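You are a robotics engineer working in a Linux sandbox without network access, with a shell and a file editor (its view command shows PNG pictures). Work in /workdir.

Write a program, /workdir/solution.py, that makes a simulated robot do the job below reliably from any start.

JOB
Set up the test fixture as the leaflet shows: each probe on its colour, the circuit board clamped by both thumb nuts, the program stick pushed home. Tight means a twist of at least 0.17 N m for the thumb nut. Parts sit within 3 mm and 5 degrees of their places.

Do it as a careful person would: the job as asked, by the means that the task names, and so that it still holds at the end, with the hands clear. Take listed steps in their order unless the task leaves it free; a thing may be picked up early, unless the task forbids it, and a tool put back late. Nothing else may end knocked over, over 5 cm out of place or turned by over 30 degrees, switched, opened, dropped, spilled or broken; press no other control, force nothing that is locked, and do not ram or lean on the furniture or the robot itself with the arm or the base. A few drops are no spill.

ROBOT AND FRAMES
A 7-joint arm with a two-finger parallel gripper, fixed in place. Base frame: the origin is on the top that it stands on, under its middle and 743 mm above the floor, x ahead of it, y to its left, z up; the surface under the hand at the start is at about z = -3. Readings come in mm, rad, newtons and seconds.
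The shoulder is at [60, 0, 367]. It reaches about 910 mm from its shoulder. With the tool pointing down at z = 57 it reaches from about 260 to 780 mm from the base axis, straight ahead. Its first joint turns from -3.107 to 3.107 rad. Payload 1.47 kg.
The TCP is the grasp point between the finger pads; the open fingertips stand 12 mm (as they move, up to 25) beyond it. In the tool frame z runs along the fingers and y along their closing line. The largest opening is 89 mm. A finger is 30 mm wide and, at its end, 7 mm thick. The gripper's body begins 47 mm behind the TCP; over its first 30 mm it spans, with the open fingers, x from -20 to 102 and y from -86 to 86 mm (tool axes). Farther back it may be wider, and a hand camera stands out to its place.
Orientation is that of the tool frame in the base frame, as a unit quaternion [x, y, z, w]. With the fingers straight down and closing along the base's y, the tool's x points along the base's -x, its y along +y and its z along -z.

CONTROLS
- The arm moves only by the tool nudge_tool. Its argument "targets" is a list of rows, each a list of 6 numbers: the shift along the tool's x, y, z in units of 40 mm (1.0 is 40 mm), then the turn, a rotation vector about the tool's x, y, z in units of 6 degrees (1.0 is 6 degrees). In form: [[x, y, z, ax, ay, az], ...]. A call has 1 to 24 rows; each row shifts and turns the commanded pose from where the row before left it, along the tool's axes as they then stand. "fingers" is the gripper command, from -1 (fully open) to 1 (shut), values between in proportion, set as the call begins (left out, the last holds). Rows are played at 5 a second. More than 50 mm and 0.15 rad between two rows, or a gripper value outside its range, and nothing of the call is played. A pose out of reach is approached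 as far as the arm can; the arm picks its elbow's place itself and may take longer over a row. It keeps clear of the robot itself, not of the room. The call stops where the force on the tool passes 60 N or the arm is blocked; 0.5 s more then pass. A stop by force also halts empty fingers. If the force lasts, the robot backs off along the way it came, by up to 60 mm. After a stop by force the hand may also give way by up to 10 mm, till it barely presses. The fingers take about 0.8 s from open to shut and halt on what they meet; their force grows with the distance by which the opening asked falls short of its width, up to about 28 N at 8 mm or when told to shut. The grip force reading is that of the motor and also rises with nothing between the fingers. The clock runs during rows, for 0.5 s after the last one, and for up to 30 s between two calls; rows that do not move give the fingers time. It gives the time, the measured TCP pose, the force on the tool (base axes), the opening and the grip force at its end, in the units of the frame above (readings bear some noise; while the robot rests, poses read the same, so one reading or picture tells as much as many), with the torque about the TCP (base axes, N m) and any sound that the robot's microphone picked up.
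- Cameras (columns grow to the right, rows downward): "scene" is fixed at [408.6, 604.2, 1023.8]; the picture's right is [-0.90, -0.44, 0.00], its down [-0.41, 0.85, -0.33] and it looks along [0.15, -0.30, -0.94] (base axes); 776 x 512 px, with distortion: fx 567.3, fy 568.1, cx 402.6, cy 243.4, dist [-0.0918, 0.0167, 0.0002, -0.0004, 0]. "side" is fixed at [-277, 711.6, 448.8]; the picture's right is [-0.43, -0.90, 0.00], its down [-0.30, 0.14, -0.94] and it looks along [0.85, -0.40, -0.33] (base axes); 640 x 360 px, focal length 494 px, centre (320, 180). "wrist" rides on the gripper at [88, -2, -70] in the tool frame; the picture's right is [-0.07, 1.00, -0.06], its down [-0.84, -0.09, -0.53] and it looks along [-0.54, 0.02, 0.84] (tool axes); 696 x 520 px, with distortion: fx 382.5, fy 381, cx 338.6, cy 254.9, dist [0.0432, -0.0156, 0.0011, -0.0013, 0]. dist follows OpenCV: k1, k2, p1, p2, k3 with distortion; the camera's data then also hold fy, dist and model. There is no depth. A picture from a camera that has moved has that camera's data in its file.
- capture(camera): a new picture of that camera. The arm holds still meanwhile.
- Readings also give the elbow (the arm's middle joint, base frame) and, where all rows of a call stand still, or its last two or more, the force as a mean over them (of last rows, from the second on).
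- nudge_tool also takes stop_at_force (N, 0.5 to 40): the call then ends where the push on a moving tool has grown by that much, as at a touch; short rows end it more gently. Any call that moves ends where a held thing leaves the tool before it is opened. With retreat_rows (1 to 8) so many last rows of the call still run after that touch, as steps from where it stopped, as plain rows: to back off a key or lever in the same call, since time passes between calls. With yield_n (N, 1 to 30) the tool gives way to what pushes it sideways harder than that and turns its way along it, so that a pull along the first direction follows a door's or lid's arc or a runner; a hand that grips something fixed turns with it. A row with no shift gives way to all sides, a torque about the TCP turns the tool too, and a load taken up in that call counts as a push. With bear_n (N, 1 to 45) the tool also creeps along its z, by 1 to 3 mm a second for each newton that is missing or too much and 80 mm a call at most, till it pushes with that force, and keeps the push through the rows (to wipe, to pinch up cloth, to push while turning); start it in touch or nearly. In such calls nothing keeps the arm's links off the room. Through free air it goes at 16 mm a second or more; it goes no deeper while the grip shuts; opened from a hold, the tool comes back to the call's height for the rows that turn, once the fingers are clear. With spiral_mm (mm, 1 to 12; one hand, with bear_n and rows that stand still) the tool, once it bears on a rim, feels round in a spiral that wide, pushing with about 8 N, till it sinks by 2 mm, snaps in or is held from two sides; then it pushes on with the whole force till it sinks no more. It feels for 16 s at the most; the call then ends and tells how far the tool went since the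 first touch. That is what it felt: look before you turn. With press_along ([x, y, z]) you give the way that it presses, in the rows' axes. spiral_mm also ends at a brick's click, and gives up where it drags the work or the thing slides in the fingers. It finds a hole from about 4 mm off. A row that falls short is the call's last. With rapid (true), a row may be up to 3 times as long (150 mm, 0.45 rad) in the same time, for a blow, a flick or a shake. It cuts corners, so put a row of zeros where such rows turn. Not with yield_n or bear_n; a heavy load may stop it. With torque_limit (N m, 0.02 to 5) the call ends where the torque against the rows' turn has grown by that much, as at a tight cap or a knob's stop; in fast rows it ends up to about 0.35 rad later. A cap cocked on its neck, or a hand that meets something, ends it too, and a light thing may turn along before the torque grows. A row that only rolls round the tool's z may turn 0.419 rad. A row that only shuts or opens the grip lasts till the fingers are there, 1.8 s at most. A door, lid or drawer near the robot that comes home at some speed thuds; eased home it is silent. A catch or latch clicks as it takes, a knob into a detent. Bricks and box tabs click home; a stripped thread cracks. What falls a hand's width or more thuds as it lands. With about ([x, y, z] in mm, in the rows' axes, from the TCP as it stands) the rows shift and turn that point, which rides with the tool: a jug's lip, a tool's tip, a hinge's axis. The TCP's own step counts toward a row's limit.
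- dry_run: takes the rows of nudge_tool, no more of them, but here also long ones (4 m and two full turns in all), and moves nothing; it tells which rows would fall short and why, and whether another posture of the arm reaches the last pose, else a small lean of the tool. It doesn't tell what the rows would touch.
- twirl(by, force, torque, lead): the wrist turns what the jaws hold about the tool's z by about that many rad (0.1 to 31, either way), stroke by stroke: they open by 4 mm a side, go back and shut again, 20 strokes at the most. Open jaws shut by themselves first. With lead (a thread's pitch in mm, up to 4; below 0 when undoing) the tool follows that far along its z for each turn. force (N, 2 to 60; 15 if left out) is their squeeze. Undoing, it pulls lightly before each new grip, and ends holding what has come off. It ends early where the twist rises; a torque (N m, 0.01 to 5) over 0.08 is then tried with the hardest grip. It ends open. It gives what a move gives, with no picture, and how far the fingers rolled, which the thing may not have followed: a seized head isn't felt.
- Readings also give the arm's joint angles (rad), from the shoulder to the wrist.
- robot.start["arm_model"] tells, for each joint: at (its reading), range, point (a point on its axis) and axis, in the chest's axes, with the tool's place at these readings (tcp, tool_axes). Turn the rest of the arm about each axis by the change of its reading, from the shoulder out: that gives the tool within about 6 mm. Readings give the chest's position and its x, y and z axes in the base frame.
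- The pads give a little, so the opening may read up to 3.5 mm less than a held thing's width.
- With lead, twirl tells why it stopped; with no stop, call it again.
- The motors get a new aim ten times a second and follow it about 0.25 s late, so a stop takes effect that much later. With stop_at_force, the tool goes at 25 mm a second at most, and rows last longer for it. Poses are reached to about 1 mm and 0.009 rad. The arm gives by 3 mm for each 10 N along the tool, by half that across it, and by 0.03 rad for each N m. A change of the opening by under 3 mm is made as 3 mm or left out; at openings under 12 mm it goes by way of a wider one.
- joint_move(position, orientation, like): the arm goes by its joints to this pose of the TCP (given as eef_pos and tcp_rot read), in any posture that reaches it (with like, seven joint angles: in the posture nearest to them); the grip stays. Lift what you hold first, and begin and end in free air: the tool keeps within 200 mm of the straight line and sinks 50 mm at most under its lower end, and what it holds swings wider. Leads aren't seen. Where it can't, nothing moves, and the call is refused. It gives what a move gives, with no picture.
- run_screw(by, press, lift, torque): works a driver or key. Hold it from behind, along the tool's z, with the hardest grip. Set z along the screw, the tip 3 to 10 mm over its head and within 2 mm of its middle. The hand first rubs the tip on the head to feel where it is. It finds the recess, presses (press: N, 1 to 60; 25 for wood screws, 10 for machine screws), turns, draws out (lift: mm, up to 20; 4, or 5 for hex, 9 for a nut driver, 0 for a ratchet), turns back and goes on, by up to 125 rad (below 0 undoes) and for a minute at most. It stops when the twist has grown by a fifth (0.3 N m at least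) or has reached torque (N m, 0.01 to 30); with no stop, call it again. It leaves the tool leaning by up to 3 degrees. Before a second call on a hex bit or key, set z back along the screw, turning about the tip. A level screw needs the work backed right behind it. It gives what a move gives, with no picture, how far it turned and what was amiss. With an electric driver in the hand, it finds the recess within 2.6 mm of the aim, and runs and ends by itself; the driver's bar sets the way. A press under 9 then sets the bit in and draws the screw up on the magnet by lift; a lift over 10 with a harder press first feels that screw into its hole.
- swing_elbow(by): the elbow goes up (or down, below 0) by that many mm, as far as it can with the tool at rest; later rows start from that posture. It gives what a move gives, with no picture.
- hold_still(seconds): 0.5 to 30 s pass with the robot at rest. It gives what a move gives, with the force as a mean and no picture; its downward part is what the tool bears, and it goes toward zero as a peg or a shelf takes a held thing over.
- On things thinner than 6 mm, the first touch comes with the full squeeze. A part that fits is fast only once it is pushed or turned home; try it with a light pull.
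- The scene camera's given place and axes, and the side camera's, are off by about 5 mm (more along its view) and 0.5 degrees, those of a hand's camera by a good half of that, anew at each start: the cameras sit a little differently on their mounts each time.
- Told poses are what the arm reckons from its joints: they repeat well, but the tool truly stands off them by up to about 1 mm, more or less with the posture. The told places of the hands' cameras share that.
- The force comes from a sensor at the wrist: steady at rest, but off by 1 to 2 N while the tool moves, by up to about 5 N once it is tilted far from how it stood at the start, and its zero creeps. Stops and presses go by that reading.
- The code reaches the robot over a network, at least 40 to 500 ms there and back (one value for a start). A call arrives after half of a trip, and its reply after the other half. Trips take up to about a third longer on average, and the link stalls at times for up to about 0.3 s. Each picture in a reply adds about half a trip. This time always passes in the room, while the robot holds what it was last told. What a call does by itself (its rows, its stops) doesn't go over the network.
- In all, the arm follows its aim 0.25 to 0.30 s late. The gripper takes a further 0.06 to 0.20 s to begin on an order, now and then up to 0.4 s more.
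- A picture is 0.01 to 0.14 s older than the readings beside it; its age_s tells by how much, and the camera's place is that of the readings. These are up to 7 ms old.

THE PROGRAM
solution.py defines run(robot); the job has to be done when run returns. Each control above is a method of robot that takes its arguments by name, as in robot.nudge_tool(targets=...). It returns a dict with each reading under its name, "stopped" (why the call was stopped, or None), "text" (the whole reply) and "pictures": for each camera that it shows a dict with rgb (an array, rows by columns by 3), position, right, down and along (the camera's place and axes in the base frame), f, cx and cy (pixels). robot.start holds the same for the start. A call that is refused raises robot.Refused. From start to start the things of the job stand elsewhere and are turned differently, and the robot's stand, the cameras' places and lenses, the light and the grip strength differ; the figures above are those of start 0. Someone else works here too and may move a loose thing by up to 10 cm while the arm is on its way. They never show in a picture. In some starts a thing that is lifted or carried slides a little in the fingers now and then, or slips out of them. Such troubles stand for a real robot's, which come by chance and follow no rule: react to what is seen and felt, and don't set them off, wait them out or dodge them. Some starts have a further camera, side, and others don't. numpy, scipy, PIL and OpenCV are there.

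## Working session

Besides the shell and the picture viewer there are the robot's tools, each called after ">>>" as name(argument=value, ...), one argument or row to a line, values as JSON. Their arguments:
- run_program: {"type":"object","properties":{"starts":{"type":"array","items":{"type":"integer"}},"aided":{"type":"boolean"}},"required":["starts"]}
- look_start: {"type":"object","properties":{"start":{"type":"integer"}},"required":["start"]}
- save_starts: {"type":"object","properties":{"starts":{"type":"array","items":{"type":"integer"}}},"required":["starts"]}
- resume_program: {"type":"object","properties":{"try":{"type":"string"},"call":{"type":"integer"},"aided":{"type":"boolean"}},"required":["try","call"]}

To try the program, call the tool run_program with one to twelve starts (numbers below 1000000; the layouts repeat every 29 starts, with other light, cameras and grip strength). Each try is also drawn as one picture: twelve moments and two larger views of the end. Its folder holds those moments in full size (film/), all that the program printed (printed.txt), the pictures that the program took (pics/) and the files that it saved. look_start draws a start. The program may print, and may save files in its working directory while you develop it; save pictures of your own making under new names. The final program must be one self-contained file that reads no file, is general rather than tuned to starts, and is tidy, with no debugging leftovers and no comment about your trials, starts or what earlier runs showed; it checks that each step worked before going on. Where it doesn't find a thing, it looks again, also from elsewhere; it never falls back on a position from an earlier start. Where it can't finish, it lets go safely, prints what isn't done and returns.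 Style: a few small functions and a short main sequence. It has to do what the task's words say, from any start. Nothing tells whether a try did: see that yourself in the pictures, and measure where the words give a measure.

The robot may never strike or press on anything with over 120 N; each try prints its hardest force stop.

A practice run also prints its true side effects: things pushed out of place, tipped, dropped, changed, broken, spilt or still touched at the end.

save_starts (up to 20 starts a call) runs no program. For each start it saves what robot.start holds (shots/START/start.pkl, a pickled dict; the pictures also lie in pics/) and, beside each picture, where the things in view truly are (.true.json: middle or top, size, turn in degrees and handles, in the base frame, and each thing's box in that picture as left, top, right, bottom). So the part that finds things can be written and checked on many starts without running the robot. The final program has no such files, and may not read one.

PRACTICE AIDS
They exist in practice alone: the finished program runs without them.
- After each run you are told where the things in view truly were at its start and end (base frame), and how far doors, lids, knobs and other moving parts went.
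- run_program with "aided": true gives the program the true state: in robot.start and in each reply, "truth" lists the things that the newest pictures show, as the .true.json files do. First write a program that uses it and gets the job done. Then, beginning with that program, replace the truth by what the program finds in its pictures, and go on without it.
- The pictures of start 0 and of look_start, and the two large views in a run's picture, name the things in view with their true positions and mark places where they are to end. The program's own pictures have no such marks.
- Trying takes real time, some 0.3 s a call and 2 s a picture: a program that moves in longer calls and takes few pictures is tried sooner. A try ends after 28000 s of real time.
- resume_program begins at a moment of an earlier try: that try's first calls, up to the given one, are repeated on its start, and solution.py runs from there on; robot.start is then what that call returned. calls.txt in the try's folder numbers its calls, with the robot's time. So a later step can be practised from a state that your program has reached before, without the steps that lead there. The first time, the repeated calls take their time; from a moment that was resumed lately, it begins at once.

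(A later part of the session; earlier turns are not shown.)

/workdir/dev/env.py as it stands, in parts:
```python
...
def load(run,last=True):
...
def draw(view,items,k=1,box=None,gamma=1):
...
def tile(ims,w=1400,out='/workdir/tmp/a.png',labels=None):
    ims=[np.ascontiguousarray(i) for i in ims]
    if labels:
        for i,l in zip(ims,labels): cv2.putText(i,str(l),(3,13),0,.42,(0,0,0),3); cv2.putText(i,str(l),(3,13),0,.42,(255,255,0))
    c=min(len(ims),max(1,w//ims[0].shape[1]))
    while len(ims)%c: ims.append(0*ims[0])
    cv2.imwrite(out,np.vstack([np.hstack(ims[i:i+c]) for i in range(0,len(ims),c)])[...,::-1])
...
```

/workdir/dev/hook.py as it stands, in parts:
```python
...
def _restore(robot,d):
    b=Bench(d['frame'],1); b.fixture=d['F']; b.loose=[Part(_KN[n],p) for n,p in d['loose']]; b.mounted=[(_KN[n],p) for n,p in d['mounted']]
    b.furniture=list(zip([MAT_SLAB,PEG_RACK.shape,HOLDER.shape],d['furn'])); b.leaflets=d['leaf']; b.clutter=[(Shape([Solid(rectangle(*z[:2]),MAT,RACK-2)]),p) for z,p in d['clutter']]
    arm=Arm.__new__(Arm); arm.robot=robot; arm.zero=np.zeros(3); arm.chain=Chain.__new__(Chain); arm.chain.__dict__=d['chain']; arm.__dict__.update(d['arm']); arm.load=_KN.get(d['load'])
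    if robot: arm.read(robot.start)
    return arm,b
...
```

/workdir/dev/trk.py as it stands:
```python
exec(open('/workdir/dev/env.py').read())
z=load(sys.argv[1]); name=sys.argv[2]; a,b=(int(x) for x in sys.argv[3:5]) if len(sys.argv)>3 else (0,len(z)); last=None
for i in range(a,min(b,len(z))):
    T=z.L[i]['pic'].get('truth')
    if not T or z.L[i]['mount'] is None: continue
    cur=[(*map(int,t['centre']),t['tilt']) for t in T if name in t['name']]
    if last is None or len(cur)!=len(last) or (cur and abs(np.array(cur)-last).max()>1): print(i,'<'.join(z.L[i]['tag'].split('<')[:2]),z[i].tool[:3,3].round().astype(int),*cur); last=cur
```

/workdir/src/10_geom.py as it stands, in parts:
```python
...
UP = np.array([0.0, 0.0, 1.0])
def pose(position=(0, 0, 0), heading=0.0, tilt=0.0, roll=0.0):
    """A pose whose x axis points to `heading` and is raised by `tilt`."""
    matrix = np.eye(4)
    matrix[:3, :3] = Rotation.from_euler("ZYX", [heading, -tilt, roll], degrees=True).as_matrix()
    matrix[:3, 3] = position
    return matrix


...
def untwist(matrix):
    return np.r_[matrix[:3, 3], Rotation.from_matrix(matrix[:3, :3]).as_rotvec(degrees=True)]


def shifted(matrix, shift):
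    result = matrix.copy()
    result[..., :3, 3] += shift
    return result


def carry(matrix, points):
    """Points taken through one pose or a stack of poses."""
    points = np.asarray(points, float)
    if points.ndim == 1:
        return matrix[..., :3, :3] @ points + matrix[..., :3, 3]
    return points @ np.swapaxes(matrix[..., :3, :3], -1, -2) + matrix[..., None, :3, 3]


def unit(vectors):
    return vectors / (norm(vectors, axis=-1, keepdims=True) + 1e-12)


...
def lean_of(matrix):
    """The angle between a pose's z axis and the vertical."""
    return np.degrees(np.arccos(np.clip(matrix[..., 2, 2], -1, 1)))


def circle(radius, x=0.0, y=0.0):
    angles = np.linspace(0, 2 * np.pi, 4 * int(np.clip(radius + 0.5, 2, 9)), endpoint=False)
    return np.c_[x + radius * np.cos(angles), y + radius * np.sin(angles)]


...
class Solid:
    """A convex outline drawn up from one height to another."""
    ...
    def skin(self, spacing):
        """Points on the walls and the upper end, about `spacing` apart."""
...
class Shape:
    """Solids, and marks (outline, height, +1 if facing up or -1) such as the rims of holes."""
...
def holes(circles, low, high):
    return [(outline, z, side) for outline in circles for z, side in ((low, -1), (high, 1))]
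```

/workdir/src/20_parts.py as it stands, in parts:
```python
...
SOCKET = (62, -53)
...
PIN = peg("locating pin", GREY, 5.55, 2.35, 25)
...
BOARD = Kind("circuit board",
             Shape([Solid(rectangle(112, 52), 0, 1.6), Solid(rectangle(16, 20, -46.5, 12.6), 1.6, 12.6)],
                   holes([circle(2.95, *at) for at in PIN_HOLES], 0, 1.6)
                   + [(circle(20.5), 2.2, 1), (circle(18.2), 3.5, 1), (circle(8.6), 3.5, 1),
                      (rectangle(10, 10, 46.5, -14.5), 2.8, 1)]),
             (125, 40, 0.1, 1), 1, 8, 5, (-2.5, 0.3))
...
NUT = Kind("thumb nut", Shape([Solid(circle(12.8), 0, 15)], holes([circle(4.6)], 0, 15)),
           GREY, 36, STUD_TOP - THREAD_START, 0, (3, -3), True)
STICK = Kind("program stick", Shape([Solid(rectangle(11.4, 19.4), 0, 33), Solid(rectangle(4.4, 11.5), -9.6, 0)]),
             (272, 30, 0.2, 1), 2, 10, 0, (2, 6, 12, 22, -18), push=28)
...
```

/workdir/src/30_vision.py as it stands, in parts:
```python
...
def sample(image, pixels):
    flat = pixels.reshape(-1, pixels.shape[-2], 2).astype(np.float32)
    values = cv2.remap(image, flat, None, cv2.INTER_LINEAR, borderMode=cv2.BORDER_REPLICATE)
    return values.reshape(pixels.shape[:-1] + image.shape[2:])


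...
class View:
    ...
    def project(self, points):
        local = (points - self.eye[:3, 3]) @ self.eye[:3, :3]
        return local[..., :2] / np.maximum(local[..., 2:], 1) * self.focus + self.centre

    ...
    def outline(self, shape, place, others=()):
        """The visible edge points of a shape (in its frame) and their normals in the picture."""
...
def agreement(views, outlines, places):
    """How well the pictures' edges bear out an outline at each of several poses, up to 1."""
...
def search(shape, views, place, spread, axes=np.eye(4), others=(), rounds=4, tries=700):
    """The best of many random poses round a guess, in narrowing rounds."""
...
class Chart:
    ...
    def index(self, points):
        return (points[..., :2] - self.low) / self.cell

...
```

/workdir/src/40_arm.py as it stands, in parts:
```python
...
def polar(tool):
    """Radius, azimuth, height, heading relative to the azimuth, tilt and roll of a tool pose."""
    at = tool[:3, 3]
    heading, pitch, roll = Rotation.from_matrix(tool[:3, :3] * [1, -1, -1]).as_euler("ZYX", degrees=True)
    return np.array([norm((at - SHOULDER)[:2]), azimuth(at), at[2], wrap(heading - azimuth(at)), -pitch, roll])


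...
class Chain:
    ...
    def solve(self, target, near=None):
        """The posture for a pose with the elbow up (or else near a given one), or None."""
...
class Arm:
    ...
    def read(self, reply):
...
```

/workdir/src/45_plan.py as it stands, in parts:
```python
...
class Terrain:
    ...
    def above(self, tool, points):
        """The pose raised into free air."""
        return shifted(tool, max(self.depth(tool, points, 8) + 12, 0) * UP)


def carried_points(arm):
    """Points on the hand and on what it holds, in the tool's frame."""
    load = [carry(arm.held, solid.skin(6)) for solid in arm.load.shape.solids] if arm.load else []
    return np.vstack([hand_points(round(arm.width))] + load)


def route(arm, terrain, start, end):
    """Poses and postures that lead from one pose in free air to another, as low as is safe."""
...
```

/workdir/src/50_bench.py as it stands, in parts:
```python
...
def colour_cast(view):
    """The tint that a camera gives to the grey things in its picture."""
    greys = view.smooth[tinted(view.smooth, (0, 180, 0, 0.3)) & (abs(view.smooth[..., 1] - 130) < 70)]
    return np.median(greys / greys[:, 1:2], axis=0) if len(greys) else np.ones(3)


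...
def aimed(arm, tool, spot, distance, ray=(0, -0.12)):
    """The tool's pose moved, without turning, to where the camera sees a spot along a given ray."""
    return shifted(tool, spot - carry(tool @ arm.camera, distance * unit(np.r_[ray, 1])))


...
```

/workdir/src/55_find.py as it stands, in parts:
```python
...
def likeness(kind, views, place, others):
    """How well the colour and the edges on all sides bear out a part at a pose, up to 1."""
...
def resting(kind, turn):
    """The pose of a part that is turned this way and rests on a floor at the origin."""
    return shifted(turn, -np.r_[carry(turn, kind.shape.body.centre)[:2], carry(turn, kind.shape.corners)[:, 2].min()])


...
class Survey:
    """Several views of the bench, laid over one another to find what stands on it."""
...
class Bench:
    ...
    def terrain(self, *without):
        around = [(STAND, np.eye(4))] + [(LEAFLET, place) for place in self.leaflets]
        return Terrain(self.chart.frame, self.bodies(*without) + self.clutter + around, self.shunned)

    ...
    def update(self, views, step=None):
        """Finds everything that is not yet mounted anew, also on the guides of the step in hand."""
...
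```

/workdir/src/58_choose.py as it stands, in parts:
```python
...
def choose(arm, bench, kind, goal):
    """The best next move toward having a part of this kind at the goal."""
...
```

```bash
cd /workdir && python dev/trk.py 016_start7 'stick' 110 135; grep -E '^\[(113|123)\]' runs/016_start7/log.txt | cut -c1-500; tail -130 runs/016_start7/calls.txt | head -28 | awk '{printf "%s:%s:%s %s %s %s",$1,$2,substr($4,1,5),$5,$6,$7}'; grep -E '^\[(113)\]' runs/016_start9/log.txt | cut -c100-400; cat > tmp/t1.py <<'E'
exec(open('dev/env.py').read())
ims=[];L=[]
for r,ii in (('016_start7',(101,102,104,105,106,112)),('016_start0',(100,101,103,104,105,111))):
  z=load(r)
  for i in ii:
    v=z[i]; T=z.L[i]['pic']['truth']; kind=NUT
    t=min((t for t in T if t['name']==kind.name),key=lambda t:norm(t['centre']-v.tool[:3,3]))
    ims.append(draw(v,[(kind.shape,pose(t['centre']-7.5*UP))],1.6,72,.6)); L.append(i)
tile(ims,labels=L)
E
python tmp/t1.py
```

```text
110 sights<bring [447  25 141] (302, 237, 16, 90)
115 overlook<survey [512  19 188] (419, 112, 16, 90)
125 sights<bring [521  90 123] (519, 67, 104, 1)
126 sights<bring [459  99  90] (457, 76, 71, 1)
127 sights<inspect [460  99 116] (456, 77, 50, 3)
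129 sights<inspect [427  66 130] (456, 76, 47, 1)
[113] == program stick 10.24 True 1364.20 | seen (0 -0.3 -0.7 0.6 0 0) 0.62 | grip 20.20 (0.4 0.2 0.7)
[123] == program stick 10.87 True 1448.60 | seen (-0.4 -0.1 0.2 -0.3 0 0) 0.70 | grip 20.20 (0.3 0.3 1.3) | hold (0.2 0 0.3) (0.1 0 0) 0.42 (1.4 0.1 1.7) (0.1 -4.4 -0.1) 0.65 | fixture (0.9 -0.3 -0.7 -0.2) 0.54 | place 1.34 0.00 | press (-0.1 -0.7 4.6) (-0.9 -0.8 5.1) | down (0 -0.6 3.1) (0.2 -1.2 1.6) | inspect (-1.1 0.1 -0.1 0 0 0.9) 0.58 | fixture (0 0.5 -0.1 0.3) 0.51 | home (0.5 -2.4 1.3) (-12.6 -3.3 47.5) | inspect (-1 0.5 -0.1 0 0 1) 0.56 | fixture (-0.9 -0.9 -0.5 0) 0.44
757:1328.5:nudge   758:1329.5:nudge   759:1341.1:twirl   760:1342.7:nudge   761:1343.8:joint   762:1345.3:nudge   763:1347.2:joint   764:1349.1:nudge   765:1361.4:twirl   766:1363.0:nudge   767:1364.2:joint   768:1366.0:nudge   769:1369.8:joint   770:1371.8:joint   771:1373.1:hold_   772:1373.4:captu   773:1375.9:joint   774:1382.9:joint   775:1384.5:joint   776:1385.8:hold_   777:1386.1:captu   778:1387.8:nudge   779:1389.9:nudge   780:1391.5:nudge   781:1393.1:nudge   782:1394.1:nudge   783:1401.0:nudge   784:1407.2:nudge   .5 -3.7 -0.2) | hold (0.1 0.1 0) (0.1 -0.3 0) 0.44 (0 -0.1 0.1) (0.3 -1.4 0) 0.47 | fixture (0.5 -0.3 0 0.2) 0.61 | place 0.71 0.00 | press (0.3 -0.4 51.8) (0 0.1 0.2) | SLIP stopped in row 22: the force on the tool changed by as much as was asked; the commanded pose now lies on the row's line, as fa
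```

View /workdir/tmp/a.png

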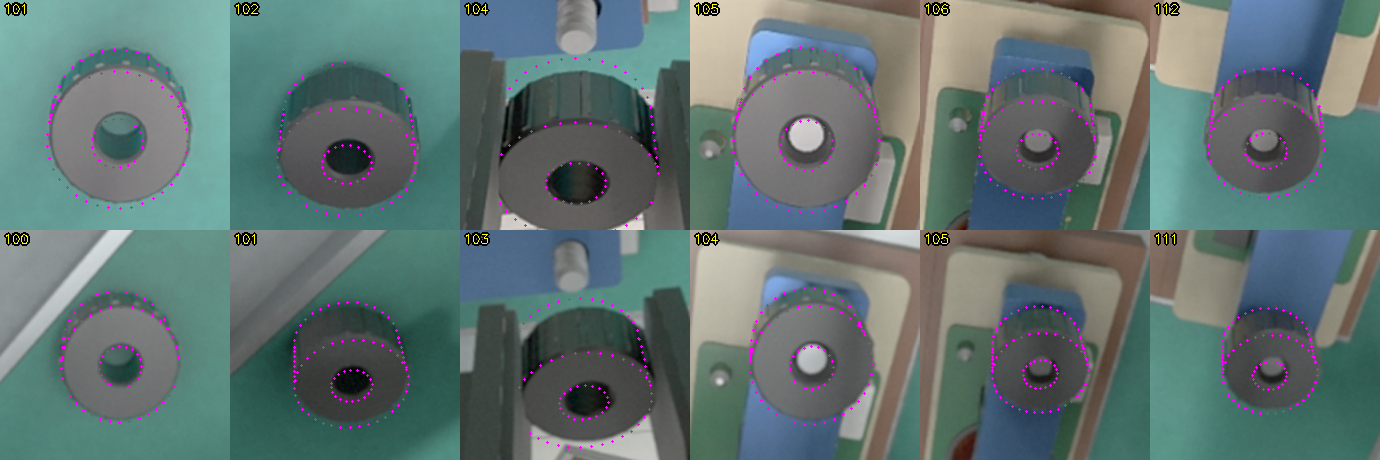

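```bash
cd /workdir && cat > tmp/t1.py <<'E'
exec(open('dev/env.py').read())
def cases(kind,far):
  out=[]
  for r in ('016_start0','016_start7','016_start4','016_start9'):
    z=load(r)
    for i,d in enumerate(z.L):
        if 'sights' in d['tag'] and i>95:
            T=[t for t in d['pic']['truth'] if t['name']==kind.name]
            if not T: continue
            e=np.array(d['pic']['position']); t=min(T,key=lambda t:norm(t['centre']-e))
            if norm(t['centre']-e)<far and t['tilt']<2:
                v=z[i]
                if norm(v.project(np.array(t['centre']))-v.centre)<150: out.append((v,np.array(t['centre']),t['size']))
  return out
mk={NUT:(lambda p:Shape([Solid(circle(p[0]),p[3],p[1])],holes([circle(p[2])],p[3],p[1])),[12.4,14.8,4.6,1])}
for kind,(f,p) in mk.items():
    C=cases(kind,165)[:36]; p=np.array(p,float); mid=7.5
    for it in range(4):
        sh=f(p); P=[]
        for v,c,_ in C:
            ray=unit(c-v.eye[:3,3]); ax=np.eye(4); y=unit(np.cross(ray,np.cross(v.tool[:3,1],ray))); ax[:3,:3]=np.c_[np.cross(y,ray),y,ray]
            P.append(search(sh,[v],pose(c-mid*UP),[.5,.5,0,.3,.3,.3],ax,tries=300)[0])
        sc=lambda q:(lambda s:np.mean([agreement([v],[v.outline(s,T)],T[None])[0] for (v,_,_),T in zip(C,P)]))(f(q))
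        for k in range(len(p)):
            ds=np.arange(-.4,.41,.1); p[k]+=ds[np.argmax([sc(p+np.eye(len(p))[k]*d) for d in ds])]
        print(kind.name,len(C),p,round(sc(p),3),np.mean([(T[:3,3]-(c-mid*UP))@v.tool[:3,:3] for (v,c,_),T in zip(C,P)],0))
tile([draw(v,[(f(p),T)],1.6,72,.6) for (v,_,_),T in list(zip(C,P))[:6]])
z=load('016_start7'); 
for i in (113,114,123,124): print(polar(z[i].tool))
z=load('016_start9'); print(polar(z[115].tool))
E
python tmp/t1.py
```

```text
thumb nut 36 [12.4 14.7  4.7  1.4] 0.578 [-0.    0.06 -0.01]
thumb nut 36 [12.5 14.6  4.7  1.8] 0.589 [-0.02  0.06 -0.03]
thumb nut 36 [12.5 14.6  4.7  2.2] 0.594 [-0.03  0.06 -0.03]
thumb nut 36 [12.6 14.6  4.7  2.5] 0.6 [ 0.    0.05 -0.  ]
[ 379.38   59.63   37.29 -121.18   59.89    0.18]
[ 345.48   47.37   61.81 -108.62   60.      0.19]
[287.24  23.79  54.28 -27.51  49.94   0.3 ]
[359.78  18.28  64.56 -21.62  50.08   0.35]
[474.33  20.19 137.03  -1.96 -20.     0.13]
```

```bash
cd /workdir && python - <<'E'
s=open('tmp/t1.py').read()
a=s.index('mk={'); b=s.index('for kind,(f,p)')
s=s[:a]+'mk={NUT:(lambda p:Shape([Solid(circle(p[0]),p[1],15-p[1]),Solid(circle(p[2]),p[3],15-p[3])],holes([circle(p[4])],p[3],15-p[3])),[12.7,2,12.0,.1,4.7])}\n'+s[b:s.index("z=load('016_start7'); ")]
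open('tmp/t1.py','w').write(s)
E
python tmp/t1.py; cat > tmp/t2.py <<'E'
exec(open('dev/env.py').read())
import os; os.chdir('tmp'); exec(open('../dev/hook.py').read()); os.chdir('..')
z=load('016_start7'); S=pickle.load(open(z.dir+'/states.pkl','rb')); arm,bench=_restore(None,S[-1])
plan=choose(arm,bench,STICK,bench.fixture@pose([*SOCKET,0],90)); print(plan.cost)
for T in (z[113].tool,z[114].tool,plan.part.place@plan.grip,plan.goal@plan.grip): print(polar(T),arm.chain.solve(T))
arm.load=STICK; arm.held=inv(plan.grip); arm.width=20; bench.loose.remove(plan.part); t=bench.terrain()
T=shifted(plan.part.place@plan.grip,16*UP); arm.joints=arm.chain.solve(T)
G=t.above(aimed(arm,plan.goal@plan.grip,carry(bench.fixture,[0,-15,0]),187,(0,-.2)),carried_points(arm))
for s,j in route(arm,t,t.above(T,carried_points(arm)),G): print(polar(s),j)
E
python tmp/t2.py
```

```text
thumb nut 36 [12.6  1.6 12.3  0.4  4.7] 0.532 [-0.17  0.12 -0.12]
thumb nut 36 [12.6  1.2 12.3  0.7  4.7] 0.561 [-0.16  0.09 -0.13]
thumb nut 36 [12.6  1.1 12.4  1.1  4.7] 0.584 [-0.26  0.07 -0.21]
thumb nut 36 [12.6  1.1 12.4  1.1  4.8] 0.591 [-0.33  0.1  -0.25]
10.236076405626516
[ 379.38   59.63   37.29 -121.18   59.89    0.18] [ 1.46  0.92 -0.08  1.79 -0.53  1.37  2.83]
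[ 345.48   47.37   61.81 -108.62   60.      0.19] [ 1.04  1.3   0.37  1.53  2.16 -1.53 -0.07]
[ 345.29   47.42   36.85 -108.63   60.     -0.  ] [ 1.03  1.38  0.39  1.46  2.13 -1.54 -0.06]
[410.13  13.7   65.31  71.97 -30.    -0.  ] [ 0.51  0.53 -0.08  2.21 -0.6   0.78 -0.55]
[405.28  28.31  94.78 -16.08  15.    -0.  ] [ 0.87  0.28 -0.32  2.68  0.03 -0.05  0.33]
[465.28   9.19 131.2   76.47 -30.    -0.  ] [ 0.41  0.46 -0.06  2.05 -0.56  0.94 -0.74]
```

View /workdir/tmp/a.png

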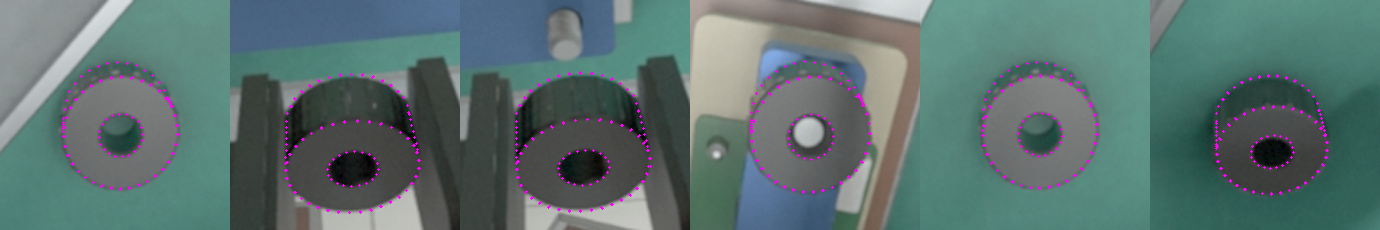

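```bash
cd /workdir && cat > tmp/t2.py <<'E'
exec(open('dev/env.py').read())
import os; os.chdir('tmp'); exec(open('../dev/hook.py').read()); os.chdir('..')
for r in ('012_start22','016_start4','016_start7','016_start9'):
    S=pickle.load(open(f'runs/{r}/states.pkl','rb')); d=S[-1]
    print(r,[(untwist(inv(d['frame'])@p)[[0,1,5]].round().tolist(),s[:2].round().tolist()) for s,p in d['clutter']])
z=load('016_start0'); S=pickle.load(open(z.dir+'/states.pkl','rb')); arm,bench=_restore(None,S[12])
print([(untwist(inv(bench.chart.frame)@p)[[0,1,5]].round().tolist(),s.body.size[:2].round().tolist()) for s,p in bench.clutter])
B=[p for p in bench.loose if p.kind is BOARD][0]; print(untwist(inv(bench.chart.frame)@B.place))
ims=[draw(z[84],bench.clutter),draw(z[88],bench.clutter)]
z=load('016_start9'); S=pickle.load(open(z.dir+'/states.pkl','rb')); arm,bench=_restore(None,S[7])
of=Survey.find
def f(s,kind,*a):
    o=of(s,kind,*a)
    if kind is PIN: print([(round(sc,2),c.round().tolist(),round(lean_of(p))) for sc,p,c in s.last[:8]])
    return o
Survey.find=f; bench.update(z[59:67])
P=np.array([553,-71,17.]); V=sorted(z[59:67],key=lambda v:norm(v.project(P)-v.centre))[:3]+[z[87]]
ims=[cv2.resize(i,(462,345),interpolation=cv2.INTER_AREA) for i in ims]
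c=[cv2.resize(draw(v,[(Shape([Solid(circle(.1),0,.1)]),pose(P if v.n<80 else [556,-51,17]))],3,30 if v.n<80 else 70),(231,172)) for v in V]
ims.append(cv2.resize(np.vstack([np.hstack(c[:2]),np.hstack(c[2:])]),(462,345))); tile(ims)
E
python tmp/t2.py
```

```text
012_start22 [([264.0, 22.0, 90.0], [35.0, 11.0]), ([204.0, 22.0, 90.0], [35.0, 10.0]), ([-195.0, 12.0, 90.0], [39.0, 9.0]), ([-275.0, 12.0, 90.0], [39.0, 9.0])]
016_start4 [([264.0, 21.0, 90.0], [34.0, 10.0]), ([205.0, 22.0, 90.0], [35.0, 9.0]), ([-195.0, 12.0, 90.0], [37.0, 8.0]), ([-275.0, 11.0, 90.0], [38.0, 9.0])]
016_start7 [([205.0, 35.0, 180.0], [9.0, 7.0])]
016_start9 [([264.0, 21.0, 90.0], [35.0, 10.0]), ([205.0, 21.0, 90.0], [36.0, 10.0]), ([-195.0, 13.0, 90.0], [39.0, 8.0]), ([-274.0, 14.0, 90.0], [40.0, 10.0])]
[([221.0, -47.0, 5.0], [48.0, 6.0])]
[235.06  21.2  -12.     0.     0.    32.06]
[(np.float64(0.53), [362.0, -163.0, 33.0], 0), (np.float64(0.45), [366.0, -164.0, 44.0], 0), (np.float64(0.37), [434.0, 310.0, 18.0], 90), (np.float64(0.25), [270.0, -94.0, 30.0], 0), (np.float64(0.21), [618.0, 311.0, 30.0], 0), (np.float64(0.2), [432.0, -164.0, 33.0], 0), (np.float64(0.17), [552.0, -71.0, 18.0], 90), (np.float64(0.14), [501.0, 366.0, 6.0], 90)]Traceback (most recent call last):
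  File "/workdir/tmp/t2.py", line 19, in <module>
    c=[cv2.resize(draw(v,[(Shape([Solid(circle(.1),0,.1)]),pose(P if v.n<80 else [556,-51,17]))],3,30 if v.n<80 else 70),(231,172)) for v in V]
                  ~~~~^^^^^^^^^^^^^^^^^^^^^^^^^^^^^^^^^^^^^^^^^^^^^^^^^^^^^^^^^^^^^^^^^^^^^^^^^^^^^^^^^^^^^^^^^^^^^^^^^^
  File "<string>", line 26, in draw
  File "/workdir/src/30_vision.py", line 96, in outline
    points, tangents = shape.edges(carry(inv(place), self.eye[:3, 3]))
                       ~~~~~~~~~~~^^^^^^^^^^^^^^^^^^^^^^^^^^^^^^^^^^^^
  File "/workdir/src/10_geom.py", line 156, in edges
    points, tangents = (np.vstack(side) for side in zip(*pieces))
    ^^^^^^^^^^^^^^^^
  File "/workdir/src/10_geom.py", line 156, in <genexpr>
    points, tangents = (np.vstack(side) for side in zip(*pieces))
                        ~~~~~~~~~^^^^^^
    return _nx.concatenate(arrs, 0, dtype=dtype, casting=casting)
           ~~~~~~~~~~~~~~~^^^^^^^^^^^^^^^^^^^^^^^^^^^^^^^^^^^^^^^
ValueError: all the input array dimensions except for the concatenation axis must match exactly, but along dimension 1, the array at index 0 has size 3 and the array at index 1 has size 0
```

View /workdir/tmp/a.png

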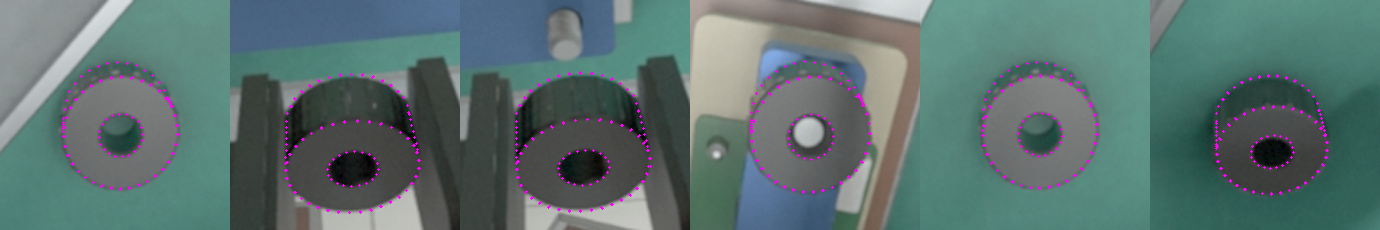

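```bash
cd /workdir && sed -i 's/circle(.1),0,.1)/circle(.1),0,.3)/; s/^Survey.find=f; bench.update.*//; s/^for r in (.012.*/for r in ():/' tmp/t2.py && python tmp/t2.py >/dev/null
```

```text
(no output)
```

View /workdir/tmp/a.png

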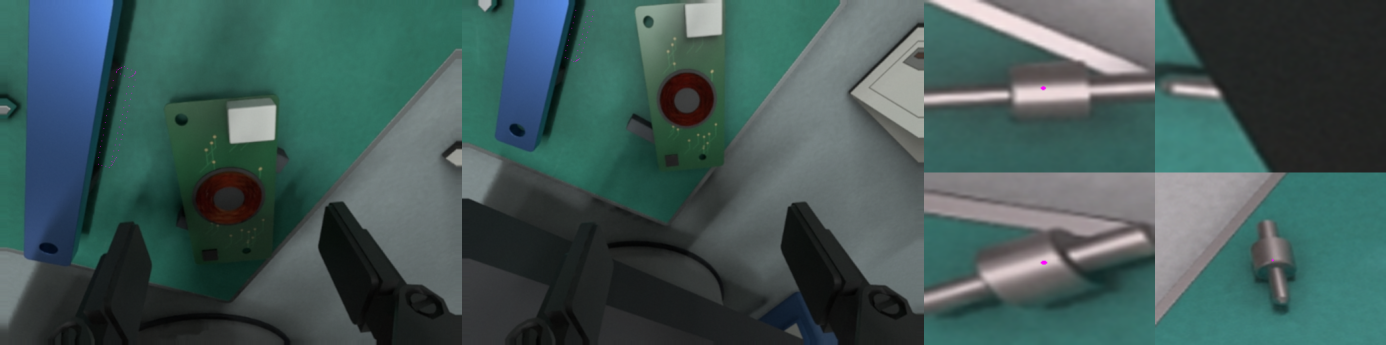

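```bash
cd /workdir && cat > tmp/t2.py <<'E'
exec(open('dev/env.py').read())
z=load('016_start9'); P=np.array([553,-71,17.]); V=sorted(z[59:67],key=lambda v:norm(v.project(P)-v.centre))[:4]
print(V[0].white); R=[]
for h in range(0,360,15):
    T=pose(P-5.55*UP,h)@resting(PIN,pose(tilt=90)); T,s=search(PIN.shape,V,T,[1,1,.5,0,0,6],tries=200); R.append((s,h,T))
R.sort(key=lambda r:-r[0]); s,h,T=R[0]; print([(round(r[0],2),r[1]) for r in R[:5]],likeness(PIN,V,T,[]))
body=PIN.shape.body; inner=carry(T, body.centre + 0.8 * (body.skin(2) - body.centre))
for v in V:
    p=v.project(inner); hsv=cv2.cvtColor(sample(v.smooth,p[None]).astype(np.float32),cv2.COLOR_RGB2HSV)[0]; print(sample(v.open_area,p).mean(),np.percentile(hsv[:,1],[10,50,90]),np.median(hsv[:,0]),agreement([v],[v.outline(PIN.shape,T)],T[None]))
print([colour_cast(z[i]).round(2).tolist() for i in (2,3,8,10,12,14,16,60,62)])
for v in V: v.rgb=np.clip(v.smooth,0,255).astype(np.uint8)
F=np.array([434,310,18.]); W=sorted(z[59:67],key=lambda v:norm(v.project(F)-v.centre))[:2]
tile([draw(v,[(PIN.shape,T)],2.5,45) for v in V[:3]]+[draw(v,[(PIN.shape,pose(F))],2.5,45) for v in W]+[cv2.resize(z[2].rgb,(225,225),interpolation=cv2.INTER_AREA)])
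E
python tmp/t2.py
```

```text
[1.06 1.   1.02]
[(np.float64(0.26), 270), (np.float64(0.26), 240), (np.float64(0.25), 255), (np.float64(0.2), 75), (np.float64(0.18), 90)] 0.2522547335008318
1.0 [0.02 0.04 0.08] 48.945267 [0.19]
0.0 [0.09 0.11 0.14] 154.0975 [0.2]
1.0 [0.03 0.04 0.16] 22.544468 [0.3]
0.0 [0.54 0.55 0.56] 171.89413 [0.]
[[1.0099999904632568, 1.0, 1.0], [0.9800000190734863, 1.0, 0.9900000095367432], [1.0499999523162842, 1.0, 0.9399999976158142], [1.0299999713897705, 1.0, 0.9399999976158142], [0.9800000190734863, 1.0, 1.0], [1.0, 1.0, 1.0099999904632568], [0.9800000190734863, 1.0, 1.0], [0.9700000286102295, 1.0, 1.0], [1.0199999809265137, 1.0, 1.0199999809265137]]
```

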